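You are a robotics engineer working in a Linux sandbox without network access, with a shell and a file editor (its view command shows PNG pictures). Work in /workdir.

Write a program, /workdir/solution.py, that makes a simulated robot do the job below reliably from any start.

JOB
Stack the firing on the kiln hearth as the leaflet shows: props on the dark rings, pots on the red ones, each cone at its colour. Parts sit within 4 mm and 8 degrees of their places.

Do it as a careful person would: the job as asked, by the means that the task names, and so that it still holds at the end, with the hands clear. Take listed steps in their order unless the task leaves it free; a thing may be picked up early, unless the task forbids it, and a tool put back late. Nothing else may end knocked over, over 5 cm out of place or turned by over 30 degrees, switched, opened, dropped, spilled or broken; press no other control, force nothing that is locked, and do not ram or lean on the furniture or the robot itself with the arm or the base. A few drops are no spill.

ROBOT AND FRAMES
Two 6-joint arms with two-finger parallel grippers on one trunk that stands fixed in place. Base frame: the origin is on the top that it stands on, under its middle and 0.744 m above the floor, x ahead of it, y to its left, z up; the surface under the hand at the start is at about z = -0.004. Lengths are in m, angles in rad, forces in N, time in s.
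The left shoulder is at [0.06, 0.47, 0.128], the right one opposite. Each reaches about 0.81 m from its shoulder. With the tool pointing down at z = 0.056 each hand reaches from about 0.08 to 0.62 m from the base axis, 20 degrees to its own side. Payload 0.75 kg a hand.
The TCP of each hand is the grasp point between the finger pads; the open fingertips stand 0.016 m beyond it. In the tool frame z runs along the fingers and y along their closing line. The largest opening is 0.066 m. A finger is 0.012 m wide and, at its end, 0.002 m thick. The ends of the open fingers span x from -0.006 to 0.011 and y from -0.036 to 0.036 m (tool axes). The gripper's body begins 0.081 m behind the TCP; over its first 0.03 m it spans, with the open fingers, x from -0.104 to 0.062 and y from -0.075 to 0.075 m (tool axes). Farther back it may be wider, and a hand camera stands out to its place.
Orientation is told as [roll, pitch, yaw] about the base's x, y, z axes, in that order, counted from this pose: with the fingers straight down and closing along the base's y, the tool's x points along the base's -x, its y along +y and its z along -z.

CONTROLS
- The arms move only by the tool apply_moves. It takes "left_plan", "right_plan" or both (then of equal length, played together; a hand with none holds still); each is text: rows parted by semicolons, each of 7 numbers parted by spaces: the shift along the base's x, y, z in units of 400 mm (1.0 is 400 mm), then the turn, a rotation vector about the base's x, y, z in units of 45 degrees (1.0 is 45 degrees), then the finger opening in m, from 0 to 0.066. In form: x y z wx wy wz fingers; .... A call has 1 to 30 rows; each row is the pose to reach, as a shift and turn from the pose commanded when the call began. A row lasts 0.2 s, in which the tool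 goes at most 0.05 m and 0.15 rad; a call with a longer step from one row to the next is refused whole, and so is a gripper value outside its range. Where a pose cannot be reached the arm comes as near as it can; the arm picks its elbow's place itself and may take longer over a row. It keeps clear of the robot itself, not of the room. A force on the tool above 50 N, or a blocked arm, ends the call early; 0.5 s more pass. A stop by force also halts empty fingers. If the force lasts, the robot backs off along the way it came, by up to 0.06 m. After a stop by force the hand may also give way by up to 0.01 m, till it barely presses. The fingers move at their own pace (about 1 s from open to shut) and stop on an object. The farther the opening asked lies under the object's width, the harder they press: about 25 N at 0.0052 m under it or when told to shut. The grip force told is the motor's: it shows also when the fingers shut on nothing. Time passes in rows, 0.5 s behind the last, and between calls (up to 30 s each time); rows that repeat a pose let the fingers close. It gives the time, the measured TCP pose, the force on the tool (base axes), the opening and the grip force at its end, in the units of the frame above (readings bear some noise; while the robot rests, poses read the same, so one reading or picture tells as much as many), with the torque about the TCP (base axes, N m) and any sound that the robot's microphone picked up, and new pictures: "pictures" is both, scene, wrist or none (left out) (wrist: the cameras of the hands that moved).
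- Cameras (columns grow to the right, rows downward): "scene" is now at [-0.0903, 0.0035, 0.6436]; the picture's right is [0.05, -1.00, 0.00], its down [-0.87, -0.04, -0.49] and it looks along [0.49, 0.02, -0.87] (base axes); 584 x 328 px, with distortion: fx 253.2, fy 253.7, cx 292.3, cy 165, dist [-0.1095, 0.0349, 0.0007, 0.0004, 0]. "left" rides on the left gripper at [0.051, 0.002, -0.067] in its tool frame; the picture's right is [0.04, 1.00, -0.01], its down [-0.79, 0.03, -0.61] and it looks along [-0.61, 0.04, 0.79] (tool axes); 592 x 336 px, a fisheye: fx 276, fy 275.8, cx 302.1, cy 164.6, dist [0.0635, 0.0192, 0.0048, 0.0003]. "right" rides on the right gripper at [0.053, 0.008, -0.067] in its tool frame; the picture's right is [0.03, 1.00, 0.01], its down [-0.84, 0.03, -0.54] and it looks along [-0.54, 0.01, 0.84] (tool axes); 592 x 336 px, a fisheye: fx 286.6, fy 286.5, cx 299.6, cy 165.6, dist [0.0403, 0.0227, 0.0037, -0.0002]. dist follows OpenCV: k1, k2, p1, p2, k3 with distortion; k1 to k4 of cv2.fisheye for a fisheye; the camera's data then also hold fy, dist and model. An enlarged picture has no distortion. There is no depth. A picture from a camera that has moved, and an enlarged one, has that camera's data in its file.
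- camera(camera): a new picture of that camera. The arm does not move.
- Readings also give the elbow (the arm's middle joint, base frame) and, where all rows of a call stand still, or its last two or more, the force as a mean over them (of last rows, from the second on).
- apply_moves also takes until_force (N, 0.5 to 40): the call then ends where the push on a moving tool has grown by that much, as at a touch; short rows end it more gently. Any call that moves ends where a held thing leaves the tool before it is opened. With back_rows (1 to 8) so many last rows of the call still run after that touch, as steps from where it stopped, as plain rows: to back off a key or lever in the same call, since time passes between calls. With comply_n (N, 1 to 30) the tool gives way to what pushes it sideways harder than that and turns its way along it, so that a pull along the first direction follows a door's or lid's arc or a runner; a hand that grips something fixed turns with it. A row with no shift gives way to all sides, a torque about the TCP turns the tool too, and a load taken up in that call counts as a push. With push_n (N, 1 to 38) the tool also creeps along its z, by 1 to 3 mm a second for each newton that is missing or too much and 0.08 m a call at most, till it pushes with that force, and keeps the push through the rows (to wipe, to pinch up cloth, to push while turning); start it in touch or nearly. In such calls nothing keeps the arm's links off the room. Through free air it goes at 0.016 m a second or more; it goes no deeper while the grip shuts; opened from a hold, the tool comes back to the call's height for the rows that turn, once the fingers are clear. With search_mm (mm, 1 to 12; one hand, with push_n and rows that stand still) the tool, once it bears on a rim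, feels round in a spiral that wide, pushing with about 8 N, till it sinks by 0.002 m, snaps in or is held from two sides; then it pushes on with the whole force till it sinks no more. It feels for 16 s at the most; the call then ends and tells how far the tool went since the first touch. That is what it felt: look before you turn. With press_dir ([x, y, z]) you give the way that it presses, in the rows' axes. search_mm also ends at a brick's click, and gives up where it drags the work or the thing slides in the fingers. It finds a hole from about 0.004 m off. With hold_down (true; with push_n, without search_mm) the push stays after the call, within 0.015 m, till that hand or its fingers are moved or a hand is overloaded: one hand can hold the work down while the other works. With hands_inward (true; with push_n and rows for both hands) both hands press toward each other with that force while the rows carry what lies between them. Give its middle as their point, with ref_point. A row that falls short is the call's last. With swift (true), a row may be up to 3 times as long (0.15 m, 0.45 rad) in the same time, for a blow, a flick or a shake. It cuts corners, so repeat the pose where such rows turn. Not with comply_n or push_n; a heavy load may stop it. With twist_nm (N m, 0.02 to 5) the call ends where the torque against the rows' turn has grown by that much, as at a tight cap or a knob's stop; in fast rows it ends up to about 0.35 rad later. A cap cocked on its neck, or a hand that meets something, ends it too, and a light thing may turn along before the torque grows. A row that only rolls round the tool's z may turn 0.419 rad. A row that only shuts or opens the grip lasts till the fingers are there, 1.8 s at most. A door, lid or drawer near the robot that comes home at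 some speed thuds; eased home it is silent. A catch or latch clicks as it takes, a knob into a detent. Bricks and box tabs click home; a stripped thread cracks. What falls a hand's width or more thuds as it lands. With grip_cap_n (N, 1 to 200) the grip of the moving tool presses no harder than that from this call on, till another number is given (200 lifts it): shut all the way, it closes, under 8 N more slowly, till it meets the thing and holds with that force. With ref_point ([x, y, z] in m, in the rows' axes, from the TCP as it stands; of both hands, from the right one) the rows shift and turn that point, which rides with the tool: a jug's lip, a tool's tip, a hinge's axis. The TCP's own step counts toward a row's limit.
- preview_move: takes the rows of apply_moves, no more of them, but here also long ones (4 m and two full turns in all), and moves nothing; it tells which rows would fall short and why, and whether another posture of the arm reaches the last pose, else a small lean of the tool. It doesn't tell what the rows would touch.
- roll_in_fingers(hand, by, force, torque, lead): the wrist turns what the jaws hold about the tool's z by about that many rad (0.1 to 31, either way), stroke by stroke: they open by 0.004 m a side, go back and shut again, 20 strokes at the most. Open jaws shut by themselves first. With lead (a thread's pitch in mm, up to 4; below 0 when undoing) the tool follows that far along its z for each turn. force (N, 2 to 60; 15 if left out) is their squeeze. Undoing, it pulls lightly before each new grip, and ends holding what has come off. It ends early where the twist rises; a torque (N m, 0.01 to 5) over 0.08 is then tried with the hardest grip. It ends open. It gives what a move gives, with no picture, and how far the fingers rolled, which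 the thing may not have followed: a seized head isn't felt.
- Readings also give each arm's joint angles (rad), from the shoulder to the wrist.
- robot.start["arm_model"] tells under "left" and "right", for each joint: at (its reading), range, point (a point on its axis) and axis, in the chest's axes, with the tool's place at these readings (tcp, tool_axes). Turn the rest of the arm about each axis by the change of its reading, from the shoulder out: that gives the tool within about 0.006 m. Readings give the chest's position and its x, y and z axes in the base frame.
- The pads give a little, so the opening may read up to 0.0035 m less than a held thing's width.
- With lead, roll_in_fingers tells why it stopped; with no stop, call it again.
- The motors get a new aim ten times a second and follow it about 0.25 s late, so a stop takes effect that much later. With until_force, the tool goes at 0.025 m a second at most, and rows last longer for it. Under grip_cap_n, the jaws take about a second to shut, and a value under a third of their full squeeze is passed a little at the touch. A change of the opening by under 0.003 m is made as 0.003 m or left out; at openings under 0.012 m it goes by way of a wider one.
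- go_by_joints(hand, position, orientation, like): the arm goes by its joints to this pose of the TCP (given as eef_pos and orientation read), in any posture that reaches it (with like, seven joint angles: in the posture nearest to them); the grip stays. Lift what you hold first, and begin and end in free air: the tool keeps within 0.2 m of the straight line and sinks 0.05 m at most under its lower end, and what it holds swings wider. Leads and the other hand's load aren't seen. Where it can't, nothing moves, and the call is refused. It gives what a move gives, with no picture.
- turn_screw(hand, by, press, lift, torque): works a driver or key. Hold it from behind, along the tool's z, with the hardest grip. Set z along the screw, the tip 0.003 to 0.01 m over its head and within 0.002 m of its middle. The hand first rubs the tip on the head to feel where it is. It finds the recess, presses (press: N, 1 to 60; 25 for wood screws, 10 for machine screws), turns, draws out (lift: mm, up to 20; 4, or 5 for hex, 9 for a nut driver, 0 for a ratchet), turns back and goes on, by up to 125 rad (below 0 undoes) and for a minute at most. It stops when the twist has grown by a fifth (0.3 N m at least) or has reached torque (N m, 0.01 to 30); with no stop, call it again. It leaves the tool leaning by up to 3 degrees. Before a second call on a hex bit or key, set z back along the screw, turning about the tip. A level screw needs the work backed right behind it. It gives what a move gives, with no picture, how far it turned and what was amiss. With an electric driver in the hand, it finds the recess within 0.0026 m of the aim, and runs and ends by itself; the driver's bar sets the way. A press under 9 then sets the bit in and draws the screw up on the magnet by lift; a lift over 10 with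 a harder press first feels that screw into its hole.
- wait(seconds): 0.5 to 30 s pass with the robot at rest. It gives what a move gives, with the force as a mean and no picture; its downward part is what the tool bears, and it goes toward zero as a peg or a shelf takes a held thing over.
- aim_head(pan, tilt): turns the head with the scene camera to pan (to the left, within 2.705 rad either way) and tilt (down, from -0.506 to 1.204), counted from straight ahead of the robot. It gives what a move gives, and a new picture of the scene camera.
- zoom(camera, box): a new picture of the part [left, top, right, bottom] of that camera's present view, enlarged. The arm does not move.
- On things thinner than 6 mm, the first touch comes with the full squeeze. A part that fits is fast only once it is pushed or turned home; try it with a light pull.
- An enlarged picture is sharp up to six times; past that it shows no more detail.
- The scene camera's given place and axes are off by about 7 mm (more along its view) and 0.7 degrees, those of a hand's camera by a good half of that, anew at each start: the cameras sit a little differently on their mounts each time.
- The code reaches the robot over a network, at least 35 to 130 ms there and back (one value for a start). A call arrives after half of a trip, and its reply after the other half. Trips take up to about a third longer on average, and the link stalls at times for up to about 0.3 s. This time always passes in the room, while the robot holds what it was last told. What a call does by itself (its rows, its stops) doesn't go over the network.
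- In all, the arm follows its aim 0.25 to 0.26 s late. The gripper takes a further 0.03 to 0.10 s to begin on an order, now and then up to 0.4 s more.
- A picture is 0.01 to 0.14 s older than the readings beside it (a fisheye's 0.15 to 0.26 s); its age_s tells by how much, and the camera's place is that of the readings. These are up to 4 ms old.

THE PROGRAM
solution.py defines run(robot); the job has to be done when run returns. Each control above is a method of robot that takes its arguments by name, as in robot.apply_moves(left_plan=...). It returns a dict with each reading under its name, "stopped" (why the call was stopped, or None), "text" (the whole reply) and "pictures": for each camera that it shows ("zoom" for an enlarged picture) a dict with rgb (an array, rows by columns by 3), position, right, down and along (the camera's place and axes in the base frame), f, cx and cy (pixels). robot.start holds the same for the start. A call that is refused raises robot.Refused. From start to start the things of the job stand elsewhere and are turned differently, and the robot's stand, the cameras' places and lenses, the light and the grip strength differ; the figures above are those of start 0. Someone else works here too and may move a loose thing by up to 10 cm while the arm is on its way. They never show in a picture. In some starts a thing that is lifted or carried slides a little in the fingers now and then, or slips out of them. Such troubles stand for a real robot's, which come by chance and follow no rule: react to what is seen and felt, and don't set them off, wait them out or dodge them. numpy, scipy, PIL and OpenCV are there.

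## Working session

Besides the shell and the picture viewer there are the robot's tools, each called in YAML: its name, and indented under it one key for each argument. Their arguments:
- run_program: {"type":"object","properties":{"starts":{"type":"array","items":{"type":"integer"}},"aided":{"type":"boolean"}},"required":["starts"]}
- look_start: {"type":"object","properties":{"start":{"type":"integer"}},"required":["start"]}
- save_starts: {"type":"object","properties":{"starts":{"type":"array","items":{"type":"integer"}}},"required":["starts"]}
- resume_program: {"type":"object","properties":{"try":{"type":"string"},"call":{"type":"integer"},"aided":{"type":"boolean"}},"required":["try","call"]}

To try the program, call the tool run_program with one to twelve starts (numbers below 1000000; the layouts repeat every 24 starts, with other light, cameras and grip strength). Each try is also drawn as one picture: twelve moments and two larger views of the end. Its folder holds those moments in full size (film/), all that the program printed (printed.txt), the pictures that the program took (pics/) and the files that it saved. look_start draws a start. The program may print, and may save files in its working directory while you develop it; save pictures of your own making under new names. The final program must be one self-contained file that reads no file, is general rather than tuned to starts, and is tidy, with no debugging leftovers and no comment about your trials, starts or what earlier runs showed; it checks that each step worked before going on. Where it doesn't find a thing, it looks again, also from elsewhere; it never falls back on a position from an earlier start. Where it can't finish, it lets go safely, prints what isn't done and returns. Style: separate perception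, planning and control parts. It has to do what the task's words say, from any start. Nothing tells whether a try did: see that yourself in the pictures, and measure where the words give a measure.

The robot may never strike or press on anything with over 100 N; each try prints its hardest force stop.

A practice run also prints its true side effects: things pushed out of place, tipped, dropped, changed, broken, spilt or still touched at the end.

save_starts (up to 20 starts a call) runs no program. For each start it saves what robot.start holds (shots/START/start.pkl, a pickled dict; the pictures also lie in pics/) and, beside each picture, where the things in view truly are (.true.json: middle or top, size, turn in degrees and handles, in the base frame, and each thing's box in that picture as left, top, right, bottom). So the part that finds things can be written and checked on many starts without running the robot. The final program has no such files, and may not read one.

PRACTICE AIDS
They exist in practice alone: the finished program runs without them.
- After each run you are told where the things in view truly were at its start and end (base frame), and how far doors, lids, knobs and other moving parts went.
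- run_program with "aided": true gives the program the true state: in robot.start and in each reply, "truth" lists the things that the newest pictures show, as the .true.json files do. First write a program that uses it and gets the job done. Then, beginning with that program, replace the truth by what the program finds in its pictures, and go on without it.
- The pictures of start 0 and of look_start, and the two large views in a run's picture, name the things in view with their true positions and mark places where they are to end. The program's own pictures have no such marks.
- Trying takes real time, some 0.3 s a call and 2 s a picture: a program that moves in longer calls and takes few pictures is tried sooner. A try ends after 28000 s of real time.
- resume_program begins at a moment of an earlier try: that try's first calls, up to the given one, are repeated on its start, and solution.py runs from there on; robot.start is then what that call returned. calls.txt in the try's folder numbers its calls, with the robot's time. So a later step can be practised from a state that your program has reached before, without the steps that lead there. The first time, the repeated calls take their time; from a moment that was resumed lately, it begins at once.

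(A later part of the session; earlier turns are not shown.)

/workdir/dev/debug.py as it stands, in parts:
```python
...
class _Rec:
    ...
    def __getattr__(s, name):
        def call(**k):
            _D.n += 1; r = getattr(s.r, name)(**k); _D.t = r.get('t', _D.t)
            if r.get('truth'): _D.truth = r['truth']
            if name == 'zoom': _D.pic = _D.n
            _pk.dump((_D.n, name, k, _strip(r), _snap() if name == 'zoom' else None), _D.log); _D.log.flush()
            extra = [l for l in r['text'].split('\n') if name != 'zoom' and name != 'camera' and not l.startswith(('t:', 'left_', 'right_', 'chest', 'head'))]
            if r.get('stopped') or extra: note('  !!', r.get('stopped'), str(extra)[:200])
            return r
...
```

run_program:
  starts: [0]
  aided: true

```text
start 0: the program ran to its end; ended at 977 s after 589 calls; force stops 0; side effects: none; picture: runs/012_start0/film.png
truly, at the start (base frame, m): short prop middle [0.198, 0.061, 0.02], turned 98.0 degrees; short prop middle [0.236, 0.036, 0.02], turned -59.0 degrees; short prop middle [0.118, 0.022, 0.02], turned -133.0 degrees; tall prop middle [0.442, -0.166, 0.028], turned -154.0 degrees; tall prop middle [0.474, -0.128, 0.028], turned -32.0 degrees; tall prop middle [0.099, -0.026, 0.028], turned -21.0 degrees; beige kiln shelf middle [0.278, 0.381, 0.014], turned -83.0 degrees; grey kiln shelf middle [0.434, 0.373, 0.014], turned -83.0 degrees; tasting cup middle [0.503, -0.066, 0.015], turned 156.0 degrees; tasting cup middle [0.534, -0.202, 0.015], turned 167.0 degrees; tasting cup middle [0.068, -0.137, 0.015], turned 74.0 degrees; tasting cup middle [0.25, -0.086, 0.015], turned 20.0 degrees; bud vase middle [0.157, 0.332, 0.023], turned -69.0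 degrees; bud vase middle [0.503, -0.336, 0.023], turned -155.0 degrees; salt jar middle [0.355, -0.283, 0.014], turned 102.0 degrees; salt jar lid middle [0.294, -0.169, 0.009], turned 72.0 degrees
truly, at the end (base frame, m): short prop middle [0.406, 0.17, 0.063], turned 85.0 degrees; short prop middle [0.322, 0.167, 0.063], turned 26.0 degrees; short prop middle [0.373, -0.029, 0.063], turned -124.0 degrees; tall prop middle [0.321, 0.167, 0.128], turned -174.0 degrees; tall prop middle [0.372, -0.03, 0.128], turned -22.0 degrees; beige kiln shelf middle [0.368, 0.069, 0.092], turned -88.0 degrees; grey kiln shelf middle [0.367, 0.069, 0.165], turned -88.0 degrees; tasting cup middle [0.333, 0.031, 0.058], turned 129.0 degrees; tasting cup middle [0.404, 0.034, 0.058], turned 154.0 degrees; tasting cup middle [0.401, 0.106, 0.058], turned 99.0 degrees; tasting cup middle [0.332, 0.105, 0.058], turned 8.0 degrees; bud vase middle [0.366, 0.13, 0.124], turned -96.0 degrees; bud vase middle [0.371, 0.009, 0.124], turned 118.0 degrees; salt jar middle [0.37, -0.002, 0.188], turned -173.0 degrees; salt jar lid middle [0.37, -0.001, 0.213], turned 142.0 degrees; cone plaque middle [0.363, 0.147, 0.176], turned -88.0 degrees
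CRASH lanner.rescue(seats) or self.planner.next_move(seats)
                                         ~~~~~~~~~~~~~~~~~~~~~~^^^^^^^
  File "solution.py", line 1292, in next_move
    raise Trouble(f'no {seat.kind.name} can be taken to its place')
<run_path>.Trouble: no orange cone can be taken to its place

calls 589 cpu 56
```

View /workdir/runs/012_start0/film.png

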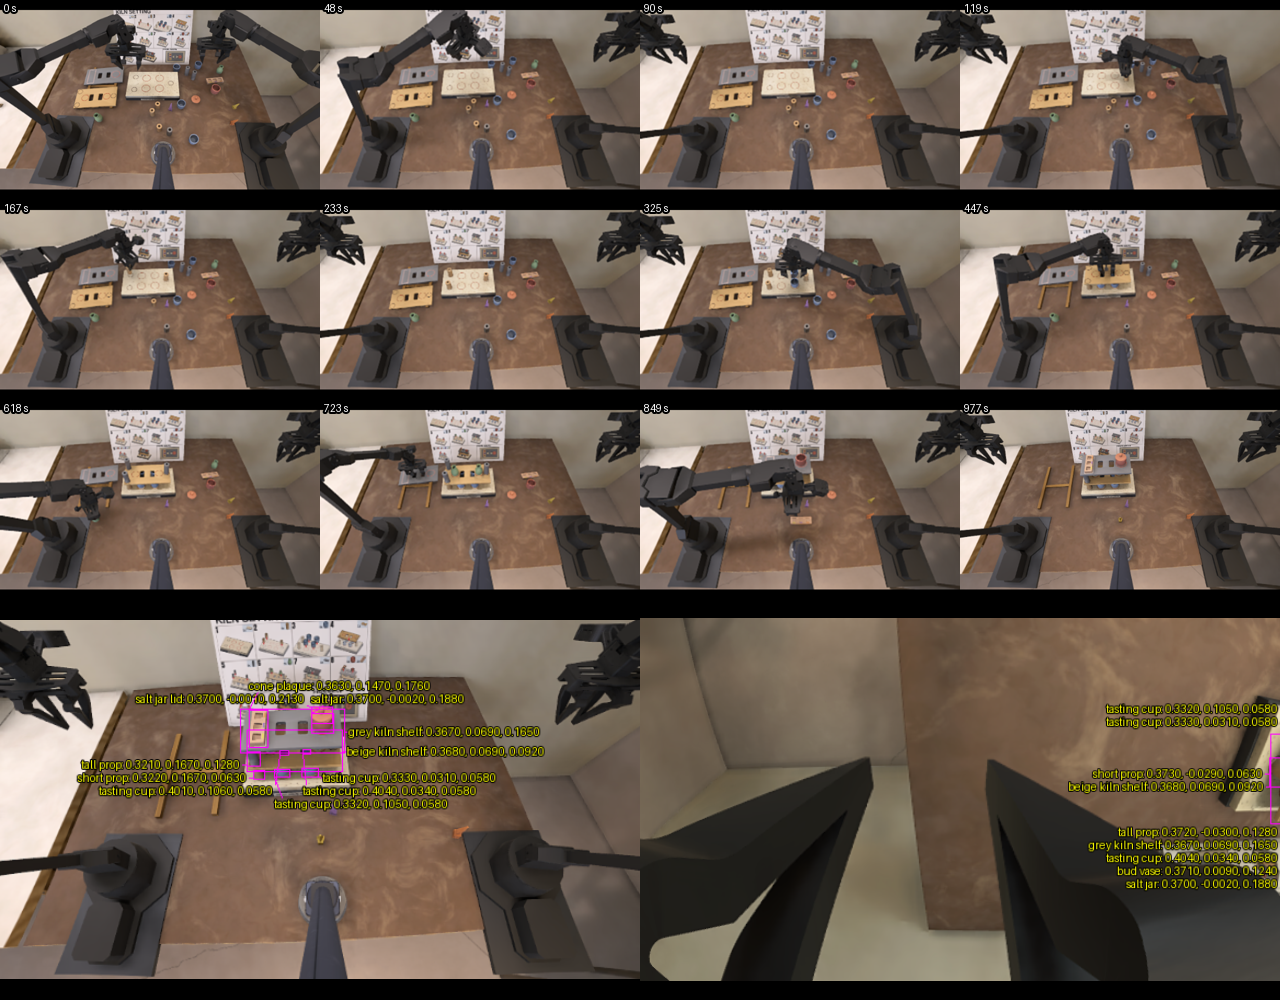

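```bash
cd /workdir; grep -v glide runs/012_start0/notes.txt | head -75 | cut -c1-260; grep -E "REVIEW|MOVE" runs/012_start0/notes.txt | cut -c1-150 | tail -36
```

```text
[13 t5 c14] WORLD missing []
[14 t24 c14]   !! None ["left joints allow a turn about the tool's z of: [1.222, -4.712]"]
[15 t25 c14]   !! None ["left joints allow a turn about the tool's z of: [1.222, -4.887]"]
[16 t25 c15]   cam 0.92 [-23.7 -14.9   0.5] [ 1.5 -2.6 -1.2]
[16 t25 c15]   mount [ 0.15 -2.21  4.52]
[17 t29 c15]   !! None ["left joints allow a turn about the tool's z of: [2.269, -3.84]"]
[18 t29 c16]   cam 0.94 [-19.5 -14.1  -0.2] [ 0.5 -2.9 -2.2]
[18 t29 c16]   mount [ 0.18 -2.24  4.55]
[19 t32 c16]   !! None ["left joints allow a turn about the tool's z of: [1.745, -4.189]"]
[20 t32 c17]   cam 0.87 [-15.7 -11.8  -1.1] [ 2.3 -3.  -1.1]
[20 t32 c17]   mount [ 0.18 -2.2   4.42]
[21 t36 c17]   !! None ["left joints allow a turn about the tool's z of: [3.491, -2.618]"]
[22 t36 c17]   cam 0.92 [-16.4 -10.5  -3.8] [-0.  -3.1 -2.3]
[22 t36 c17]   mount [ 0.16 -2.2   4.43]
[23 t40 c17]   !! None ["left joints allow a turn about the tool's z of: [4.363, -1.571]"]
[24 t40 c18]   cam 0.94 [-17.1  -8.2  -4.2] [-0.2 -2.9 -2.6]
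[24 t40 c18]   mount [ 0.16 -2.17  4.39]
[25 t43 c18]   !! None ["left joints allow a turn about the tool's z of: [4.189, -1.745]"]
[26 t43 c19]   cam 0.92 [-16.4 -12.1  -5.2] [ 0.1 -3.1 -2.6]
[26 t43 c19]   mount [ 0.19 -2.2   4.44]
[27 t48 c19]   !! None ["left joints allow a turn about the tool's z of: [1.745, -4.189]"]
[28 t50 c19]   !! None ["left joints allow a turn about the tool's z of: [1.222, -4.887]"]
[29 t50 c19]   cam 0.95 [-22.1 -12.5  -1. ] [ 0.3 -2.7 -1.5]
[29 t50 c19]   mount [ 0.14 -2.19  4.45]
[30 t56 c19]   !! None ["left joints allow a turn about the tool's z of: [2.443, -3.665]"]
[31 t58 c19]   !! None ["left joints allow a turn about the tool's z of: [2.793, -3.142]"]
[32 t62 c19]   !! None ["right joints allow a turn about the tool's z of: [4.538, -1.571]"]
[33 t64 c19]   !! None ["right joints allow a turn about the tool's z of: [4.538, -1.396]"]
[34 t64 c20]   cam 0.89 [-26.   17.1  -5.5] [-2.1 -2.6  0.8]
[34 t64 c20]   mount [-1.81 -3.23 -5.4 ]
[35 t67 c20]   !! None ["right joints allow a turn about the tool's z of: [3.665, -2.269]"]
[36 t67 c21]   cam 0.95 [-22.4  12.7  -8.2] [-0.7 -3.4  1.2]
[36 t67 c21]   mount [-1.79 -3.21 -5.45]
[37 t71 c21]   !! None ["right joints allow a turn about the tool's z of: [3.491, -2.443]"]
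[38 t71 c21]   cam 0.30 [-11.1 -30.3   9.1] [-1.  -2.5  3. ]
[38 t71 c22]   mount [-1.79 -3.24 -5.48]
[39 t75 c22]   !! None ["right joints allow a turn about the tool's z of: [2.443, -3.491]"]
[40 t75 c22]   cam 0.89 [-14.3   7.9 -10.3] [-0.1 -3.5  1.3]
[40 t75 c22]   mount [-1.78 -3.24 -5.48]
[41 t78 c22]   !! None ["right joints allow a turn about the tool's z of: [1.745, -4.189]"]
[42 t78 c23]   cam 0.88 [-11.2   2.7  -9. ] [ 0.3 -3.5  1.3]
[42 t78 c23]   mount [-1.75 -3.18 -5.46]
[43 t81 c23]   !! None ["right joints allow a turn about the tool's z of: [1.92, -4.189]"]
[44 t81 c23]   cam 0.92 [-10.1   6.4  -6.6] [ 0.6 -3.3  1.6]
[44 t81 c23]   mount [-1.8  -3.22 -5.43]
[45 t85 c23]   !! None ["right joints allow a turn about the tool's z of: [3.316, -2.618]"]
[46 t85 c24]   cam 0.93 [-18.9  13.6 -12.2] [-0.5 -3.3  0.9]
[46 t85 c24]   mount [-1.81 -3.24 -5.43]
[47 t90 c24]   !! None ["right joints allow a turn about the tool's z of: [3.142, -2.793]"]
[47 t90 c25] calibrated scale 0.9419 -> 0.9735 hearth [370.   68.3  -4.1] yaw -88 tilt 0
[47 t90 c25]   left 7 off [-10.21   2.58   8.58  35.06 -36.59  27.55] base [-1.6 -2.5  0.5] [ 0.2 -0.4  0. ] pinch [ 0.18 -2.2   4.47] res [0.2 0.9 0.3 0.3 0.3 0.3 0.2] [2. 2. 1. 1. 3. 1. 2.]
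[47 t90 c25]   right 6 off [ 16.05   3.03   0.12 -49.3  -24.81  -1.15] base [-2.1  1.7 -0.4] [-0.2 -0.3  0. ] pinch [-1.79 -3.23 -5.45] res [0.2 0.3 0.2 0.4 0.2 0.1] [0. 1. 1. 1. 1. 0.]
[47 t90 c27] MOVE short prop right seat cost 3.4 lean 0 from [121.4  20.8  -4.1] yaw -0 tilt 0 to [373.5 -31.   39.7] yaw -88 tilt 0
[48 t99 c27]   !! None ["right joints allow a turn about the tool's z of: [2.793, -3.142]"]
[49 t99 c27]   near short prop 1.00 [-0.2 -0.   0.2] [ 0.1 -0.1 -0. ]
[50 t101 c27]   !! None ["right joints allow a turn about the tool's z of: [2.793, -3.142]"]
[51 t101 c27]   near short prop 0.99 [-0.1  0.  -0.4] [ 0.  -0.1 -0. ]
[52 t103 c27]   !! None ["right joints allow a turn about the tool's z of: [2.793, -3.142]"]
[53 t104 c27]   !! None ["right joints allow a turn about the tool's z of: [2.793, -3.142]"]
[54 t106 c27]   !! None ["right joints allow a turn about the tool's z of: [2.793, -3.142]"]
[54 t106 c27]   spread 0.0 -> 23.9 force 25 [-1.   0.1 -0.5] [ 0.   0.3 -0.1]
[55 t108 c27]   !! None ["right joints allow a turn about the tool's z of: [2.793, -3.142]"]
[56 t110 c27]   !! None ["right joints allow a turn about the tool's z of: [2.793, -3.142]"]
[57 t112 c27]   !! None ["right joints allow a turn about the tool's z of: [3.491, -2.443]"]
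[58 t114 c27]   !! None ["right joints allow a turn about the tool's z of: [3.491, -2.443]"]
[59 t114 c27]   near short prop 0.95 [0.1 0.5 0.2] [ 0.2 -0.3 -0. ]
[59 t114 c27]   base hearth 0.65 [ 0.4  0.  -0.6] [-0. -0.  0.]
[60 t116 c27]   !! None ["right joints allow a turn about the tool's z of: [3.491, -2.443]"]
[61 t118 c27]   !! None ["right joints allow a turn about the tool's z of: [3.491, -2.443]"]
[62 t119 c27]   !! None ["right joints allow a turn about the tool's z of: [3.491, -2.443]"]
[63 t120 c27]   !! None ["right joints allow a turn about the tool's z of: [3.491, -2.443]"]
[64 t122 c27]   !! None ["right joints allow a turn about the tool's z of: [3.491, -2.443]"]
[65 t123 c27]   !! None ["right joints allow a turn about the tool's z of: [3.491, -2.443]"]
[66 t124 c27]   !! None ["right joints allow a turn about the tool's z of: [3.491, -2.443]"]
[67 t124 c27]   near short prop 0.95 [ 0. -0. -0.] [-0. -0. -0.]
[78 t142 c28] MOVE short prop left seat cost 3.1 lean 0 from [201.2  59.9  -4.1] yaw -0 tilt 0 to [409.3 169.   39.7] yaw -88 tilt 0
[101 t180 c29] REVIEW [('short prop', True, ['[-1.5 -0.7 -0. ] [ 0. -0. 75.]'])]
[101 t180 c30] MOVE short prop left seat cost 3.2 lean 0 from [239.3  34.7  -4.1] yaw -0 tilt 0 to [323.7 166.   39.7] yaw -88 tilt 0
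[136 t233 c30] REVIEW [('short prop', True, ['[ 0.3  0.1 -0. ] [ -0.   -0.  172.5]'])]
[136 t233 c33] MOVE cup right seat cost 4.8 lean 20 from [ 536.9 -202.7   -4.1] yaw -0 tilt 0 to [406.3  32.5  39.7] yaw -88 tilt 0
[165 t281 c33] REVIEW [('cup', True, ['[-1.   0.5  0. ] [ 0.  0. 75.]'])]
[165 t281 c35] MOVE cup right seat cost 5.9 lean 10 from [505.2 -66.2  -4.1] yaw -0 tilt 0 to [336.3  30.1  39.7] yaw -88 tilt 0
[195 t331 c36] REVIEW [('cup', True, ['[-1.8  0.3  0. ] [ 0.  0. 60.]'])]
[195 t331 c36] MOVE cup left seat cost 3.8 lean 10 from [  71.1 -137.7   -4.1] yaw -0 tilt 0 to [403.7 106.5  39.7] yaw -88 tilt 0
[225 t381 c37] REVIEW [('cup', True, ['[-1.  -1.6  0. ] [  0.    0.  112.5]'])]
[225 t381 c38] MOVE cup left seat cost 5.8 lean 10 from [252.2 -86.5  -4.1] yaw -0 tilt 0 to [333.7 104.   39.7] yaw -88 tilt 0
[248 t421 c39] REVIEW [('cup', True, ['[-0.3 -0.4 -0. ] [ 0.  0. 75.]'])]
[248 t421 c39] MOVE beige shelf left seat cost 3.3 lean 0 from [281.8 380.6   9.1] yaw -83 tilt 0 to [370.   68.3  88.4] yaw -88 tilt 0
[277 t466 c40] REVIEW [('beige shelf', True, ['[ 0.1 -0.2 -1. ] [0.1 0.3 0.2]'])]
[277 t466 c41] MOVE tall prop right seat cost 3.5 lean 10 from [ 477.2 -128.7   -4.1] yaw -0 tilt 0 to [374.1 -31.2  96. ] yaw -88 tilt 0
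[298 t502 c41] REVIEW [('tall prop', True, ['[ 0.6  0.5 -0. ] [ 0.5 -0.2 97.5]'])]
[298 t502 c42] MOVE tall prop left seat cost 3.5 lean 0 from [101.6 -26.6  -4.1] yaw -0 tilt 0 to [409.1 168.9  96.1] yaw -88 tilt 0
[333 t555 c43] REVIEW [('tall prop', True, ['[ 0.7 -1.2 -0. ] [ 0.4 -0.1 75. ]'])]
[333 t555 c43] MOVE tall prop right seat cost 8.5 lean 40 from [ 445.  -166.5   -4.1] yaw -0 tilt 0 to [323.5 165.6  96.6] yaw -88 tilt 0
[368 t611 c44] REVIEW [('tall prop', True, ['[-0.5 -0.3  0. ] [ 0.4 -0.1 67.5]'])]
[368 t611 c45] MOVE vase left seat cost 4.9 lean -10 from [160.4 331.6  -4.1] yaw -0 tilt 0 to [367.8 129.3  96.3] yaw -88 tilt 0
[393 t652 c46] REVIEW [('vase', True, ['[-0.3 -0.6  0. ] [ 0.3 -0.1 60. ]'])]
[393 t652 c46] MOVE vase right seat cost 4.6 lean -10 from [ 505.3 -336.6   -4.1] yaw -0 tilt 0 to [372.6   6.8  96. ] yaw -88 tilt 0
[432 t711 c47] REVIEW [('vase', True, ['[0.8 1.3 0. ] [-0.  0. -0.]'])]
[432 t711 c47] MOVE grey shelf left seat cost 3.6 lean 10 from [437.4 372.5   9.7] yaw -83 tilt 0 to [370.   68.3 161.4] yaw -88 tilt 0
[456 t750 c48] REVIEW [('grey shelf', True, ['[ 0.   0.3 -1.8] [0.1 0.2 0.2]'])]
[456 t750 c48] MOVE jar right seat cost 4.6 lean 20 from [ 357.6 -283.5   -4.1] yaw -0 tilt 0 to [372.9  -3.5 168.3] yaw -88 tilt 0
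[488 t800 c49] REVIEW [('jar', True, ['[-0.2  0.2  0. ] [  0.7  -0.4 172.5]'])]
[488 t800 c50] MOVE cone holder right ASIDE cost 6.4 lean 0 from [ 432.3 -296.7   -4.1] yaw -171 tilt 0 to [150.    0.   -4.1] yaw 180 tilt 0
[512 t844 c51] REVIEW [('cone holder', True, [])]
[512 t844 c51] MOVE cone holder left seat cost 3.3 lean 0 from [150.1  -0.3  -4.1] yaw 180 tilt 0 to [367.1 146.3 168.6] yaw -88 tilt 0
[535 t885 c52] REVIEW [('cone holder', True, ['[-0.8 -0.   0. ] [-0.  -0.   0.1]'])]
[535 t885 c53] MOVE lid right seat cost 4.8 lean 20 from [ 296.1 -169.5   -4.1] yaw -0 tilt 0 to [372.8  -3.3 198.4] yaw 85 tilt 0
[564 t933 c54] REVIEW [('lid', True, ['[1.  1.9 0. ] [ -0.1   0.  -15. ]'])]
[564 t933 c55] MOVE yellow cone right ASIDE cost 7.6 lean 0 from [ 254.9 -377.8   -4.1] yaw -175 tilt 0 to [150.    0.   -4.1] yaw 180 tilt 0
[589 t977 c56] REVIEW [('yellow cone', True, [])]
```

```bash
cd /workdir; sed -i "s/not l.startswith(('t:', 'left_', 'right_', 'chest', 'head'))/not l.startswith(('t:', 'left_', 'right_', 'chest', 'head')) and 'joints allow' not in l/" dev/debug.py; grep -v '!!' runs/012_start0/notes.txt | sed -n '54,150p' | cut -c1-130 | sed 's/ t[0-9]* c[0-9]*//; s/\.\( \|\]\)/\1/g; s/  */ /g'
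```

```text
[52] glide 26mm -+++-+ [-5 0 -3 -4 3 3] [ 3.2 -0.2 0.7]
[53] glide 3mm +.++- [ 3 1 -2 -4 1 11] [-0.5 0.2 -0.3]
[54] spread 0.0 -> 23.9 force 25 [-1 0.1 -0.5] [ 0 0.3 -0.1]
[55] glide 20mm .--.+ [-0 0 6 -0 -2 -7] [ 0.1 -1.4 -2 ]
[56] glide 60mm ---.+ [ -4 4 -11 3 7 1] [1.6 1 1.5]
[57] glide 250mm -+--+- [ 2 -3 8 -5 -4 -1] [-0.5 -0.6 -1 ]
[58] glide 67mm -+-+- [ 1 5 -13 5 -2 -2] [0.5 3.3 1.2]
[59] near short prop 0.95 [0.1 0.5 0.2] [ 0.2 -0.3 -0 ]
[59] base hearth 0.65 [ 0.4 0 -0.6] [-0 -0 0]
[60] glide 19mm -++-- [ -0 -3 15 4 -12 -1] [-1.2 -0.4 -3.1]
[61] glide 3mm .+--+ [-0 -2 10 2 -2 -2] [-1.3 -1.2 -2 ]
[62] glide 3mm .+--+ [-1 4 -8 -1 10 -2] [ 0.5 -0.8 0.1]
[63] glide 1mm +-+.- [ -2 -0 -11 -5 13 -2] [ 1.4 -1.2 3.5]
[64] glide 4mm +.++- [-1 -2 -7 -2 6 -1] [ 0.9 -0.1 3 ]
[65] glide 3mm ++++- [-1 3 4 2 -8 -1] [ 0.3 0.3 -3.1]
[66] glide 3mm +---+ [ -1 1 -11 2 4 -2] [0.9 1.2 2.4]
[67] near short prop 0.95 [ 0 -0 -0] [-0 -0 -0]
[67] base hearth 0.46 [ 0.3 0.3 -0.6] [-0.1 0 0.1]
[68] glide 3mm .++.- [-1 2 -3 -2 -0 -0] [ 1.1 -0.1 -0.3]
[69] glide 1mm +-++. [ 1 -1 9 -0 -6 0] [-0.7 -0.3 -2.1]
[70] glide 2mm -+-.+ [ 1 -1 8 -0 -6 0] [-0.8 -0.2 -2 ]
[71] glide 2mm -+-.+ [-0 1 -4 -0 4 -1] [ 0.2 -0.2 0.5]
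[72] near short prop 0.93 [-0.2 -0.5 0.1] [-0.5 0.2 0 ]
[72] base hearth 0.41 [ 0.7 0.2 -0.6] [-0.1 0 0.1]
[73] glide 5mm --++- [ -1 5 -15 -0 8 -0] [1.3 1.1 2 ]
[74] spread 42.3 -> 41.9 force 0 [-0.3 -0.2 -0.8] [ 0 0.2 -0.1]
[75] glide 19mm .--.+ [ 1 -7 15 -0 -9 2] [-0.8 -0.8 -0.7]
[76] glide 46mm -+-.+ [-2 -5 -8 -1 4 3] [ 1.1 -0.3 4.8]
[77] glide 495mm --+-++ [ -7 10 -2 -5 -9 -11] [ 3.2 -3.3 -1.8]
[78] near short prop 0.98 [ 0.8 1.3 -0 ] [ 0 -0 0]
[78] REVIEW [('short prop', True, ['[ 0.8 1.3 -0 ] [ 0 -0 97.5]'])]
[78] MOVE short prop left seat cost 3.1 lean 0 from [201.2 59.9 -4.1] yaw -0 tilt 0 to [409.3 169 39.7] yaw -88 tilt
[79] glide 488mm -+---- [ -7 -13 28 3 -3 -3] [-4.8 6.2 -2.3]
[80] near short prop 1.00 [0.5 0.5 0.2] [-0 -0.2 0 ]
[81] glide 37mm +++.- [-1 1 2 -7 8 1] [-2.1 1.6 -0.8]
[82] glide 3mm +--+- [ 2 -7 1 7 -3 2] [ 2 -0.1 2.7]
[83] glide 3mm -+--+ [ 1 0 -4 -0 -9 2] [ 1.4 -2.6 0.9]
[84] glide 3mm -.+.+ [ 0 3 4 -0 -5 -0] [-0 0.6 -2.5]
[85] glide 3mm .--.+ [ 1 3 -4 -4 1 3] [ 0.1 -1.1 -0 ]
[86] near short prop 1.00 [ 0.1 -0.4 -0.7] [-0.1 0 -0 ]
[87] glide 27mm -+++- [ 1 -1 2 -2 -7 -2] [ 0.3 -0.6 -0 ]
[88] spread 0.0 -> 23.9 force 25 [-0.1 0.2 -0.4] [ 0.1 -0.1 -0 ]
[89] glide 20mm .--.+ [-1 -1 6 1 -3 -1] [-0.8 1.2 -1.4]
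[90] glide 67mm +-+.+ [ 1 2 -4 0 3 1] [ 0.5 -0.3 0.3]
[91] glide 233mm ++--++ [ 4 3 -5 -3 3 10] [1.3 0.4 0.2]
[92] glide 30mm -+++-- [-0 -3 3 3 1 7] [-0.5 1 0.4]
[93] near short prop 0.97 [ 0.4 -0.1 0.4] [-0.2 -0.1 0 ]
[93] base hearth 0.33 [1.1 0.2 0.1] [-0 0 0]
[94] glide 18mm +++--- [-2 4 -6 1 7 -2] [-0.3 -0.7 -0.2]
[95] near short prop 0.94 [-0 0 0.1] [-0.1 0 0 ]
[95] base hearth 0.00 [ 0.9 0.5 -0 ] [-0 0 0]
[96] glide 5mm +.+.- [-3 1 -8 2 10 -5] [-0.4 -0.9 1.7]
[97] spread 42.3 -> 41.9 force 0 [-0.1 0 -1.4] [-0.1 -0.1 -0 ]
[98] glide 20mm .--.+ [ 1 -4 5 -3 -5 2] [-0.4 0.1 0.6]
[99] glide 45mm .--++ [ -0 4 -10 0 2 -4] [ 1.6 -1.4 1 ]
[100] glide 378mm +-++++ [-13 2 1 0 -5 -12] [ 1.5 -2.9 -0.9]
[101] near short prop 0.97 [-1.5 -0.7 -0 ] [ 0 -0 -0]
[101] REVIEW [('short prop', True, ['[-1.5 -0.7 -0 ] [ 0 -0 75]'])]
[101] MOVE short prop left seat cost 3.2 lean 0 from [239.3 34.7 -4.1] yaw -0 tilt 0 to [323.7 166 39.7] yaw -88 til
[103] glide 500mm -+---+ [ 3 2 -2 -1 1 2] [ 1.2 0.2 -0.7]
[104] near short prop 0.98 [0.2 0.1 0.1] [-0 0 0]
[105] glide 38mm -++.- [ 0 -3 0 -1 -6 5] [ 0.3 -1.2 1.2]
[106] near short prop 0.99 [-0.3 0.3 -0.9] [0 0.1 0 ]
[107] glide 28mm -++.- [-1 -1 -1 1 2 6] [-0 -0.2 0.7]
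[108] spread 0.0 -> 23.8 force 25 [-0.1 0 -0 ] [-0.1 0.1 0.1]
[109] glide 20mm .--.+ [ 0 1 7 -0 -1 1] [-0.8 1.9 -2.4]
[110] glide 3mm .--.. [-1 -2 2 4 4 -2] [-0.2 1.3 0.6]
[111] glide 67mm +-+.+ [ 7 3 1 -2 4 0] [ 2.1 2.2 -1.6]
[112] glide 141mm +-++-- [-2 -2 0 -0 2 -2] [-0.8 -0.1 0.8]
[113] glide 31mm +++.- [ 1 -0 -2 1 2 -5] [0.6 0.2 0.7]
[114] near short prop 0.95 [-0.1 0.2 0.5] [ 0 -0.1 -0 ]
[114] base hearth 0.70 [0.5 0.4 0.4] [0.2 0.1 0 ]
[115] glide 18mm .++--+ [ 3 2 -2 1 4 7] [ 0.8 1 -0.3]
[116] glide 1mm --+.-- [ 1 2 3 -1 -4 9] [ 0.1 0.5 -1.5]
[117] glide 2mm ---.+- [-1 -2 -1 1 -0 -4] [-0 -0.6 1.2]
[118] glide 1mm +++.. [-1 -2 2 1 -0 -6] [-0.5 0.2 0.4]
[119] near short prop 0.94 [-0.3 0.7 0.2] [0.8 0.3 0 ]
[119] base hearth 0.42 [0.6 0.3 0.3] [ 0 0.1 -0 ]
[120] glide 1mm +-+--+ [ -0 0 -1 6 -1 -10] [1 0.3 0 ]
[121] glide 1mm ...-++ [ 3 -2 3 -5 -0 7] [-0.4 1 -0.1]
[122] glide 1mm -+-+.- [-0 -2 3 1 2 -7] [-0.9 1 -0.3]
[123] glide 1mm .+-.-+ [-1 4 -9 1 2 -4] [ 1.3 -2.1 0.9]
[124] glide 3mm +-+.- [ 1 2 -7 3 1 -2] [ 2 -0.9 1.3]
[125] glide 3mm --+-. [-0 -4 4 -1 -1 3] [-0.8 0.4 0.5]
[126] glide 1mm .+-+. [-2 -1 1 -2 -4 2] [-0.4 -1 0.4]
[127] near short prop 0.97 [ 0.3 -0.7 -0.2] [-0.8 -0.3 -0 ]
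[127] base hearth 0.49 [ 0.4 0.4 -0.2] [0.1 0.1 0.1]
[128] glide 1mm -+-++- [-1 -2 4 -3 -3 4] [-1.1 -0 -0.3]
[129] glide 1mm ++-++ [ 2 -1 4 -3 -3 2] [-0.1 0.6 -0.5]
[130] near short prop 0.95 [-0.2 0.3 0.1] [0.3 0.2 0 ]
[130] base hearth 0.41 [0.8 0.6 0.3] [0 0.1 0.1]
[131] glide 4mm .++.- [-0 2 -5 5 6 -3] [0.9 0.2 0.7]
[132] spread 42.3 -> 41.9 force 0 [-0.9 0.2 -2.7] [-0.1 0.1 -0.2]
[133] glide 19mm .--.+ [ 0 4 -1 1 0 -5] [ 0.2 0.2 -1.5]
[134] glide 47mm +--.+ [ 3 -4 -2 2 4 -5] [1 1.5 2 ]
[135] glide 360mm +-++++ [ 1 0 4 4 -3 7] [-0.2 1.1 -1.2]
[136] near short prop 0.97 [ 0.3 0.1 -0 ] [ 0 -0 -0]
```

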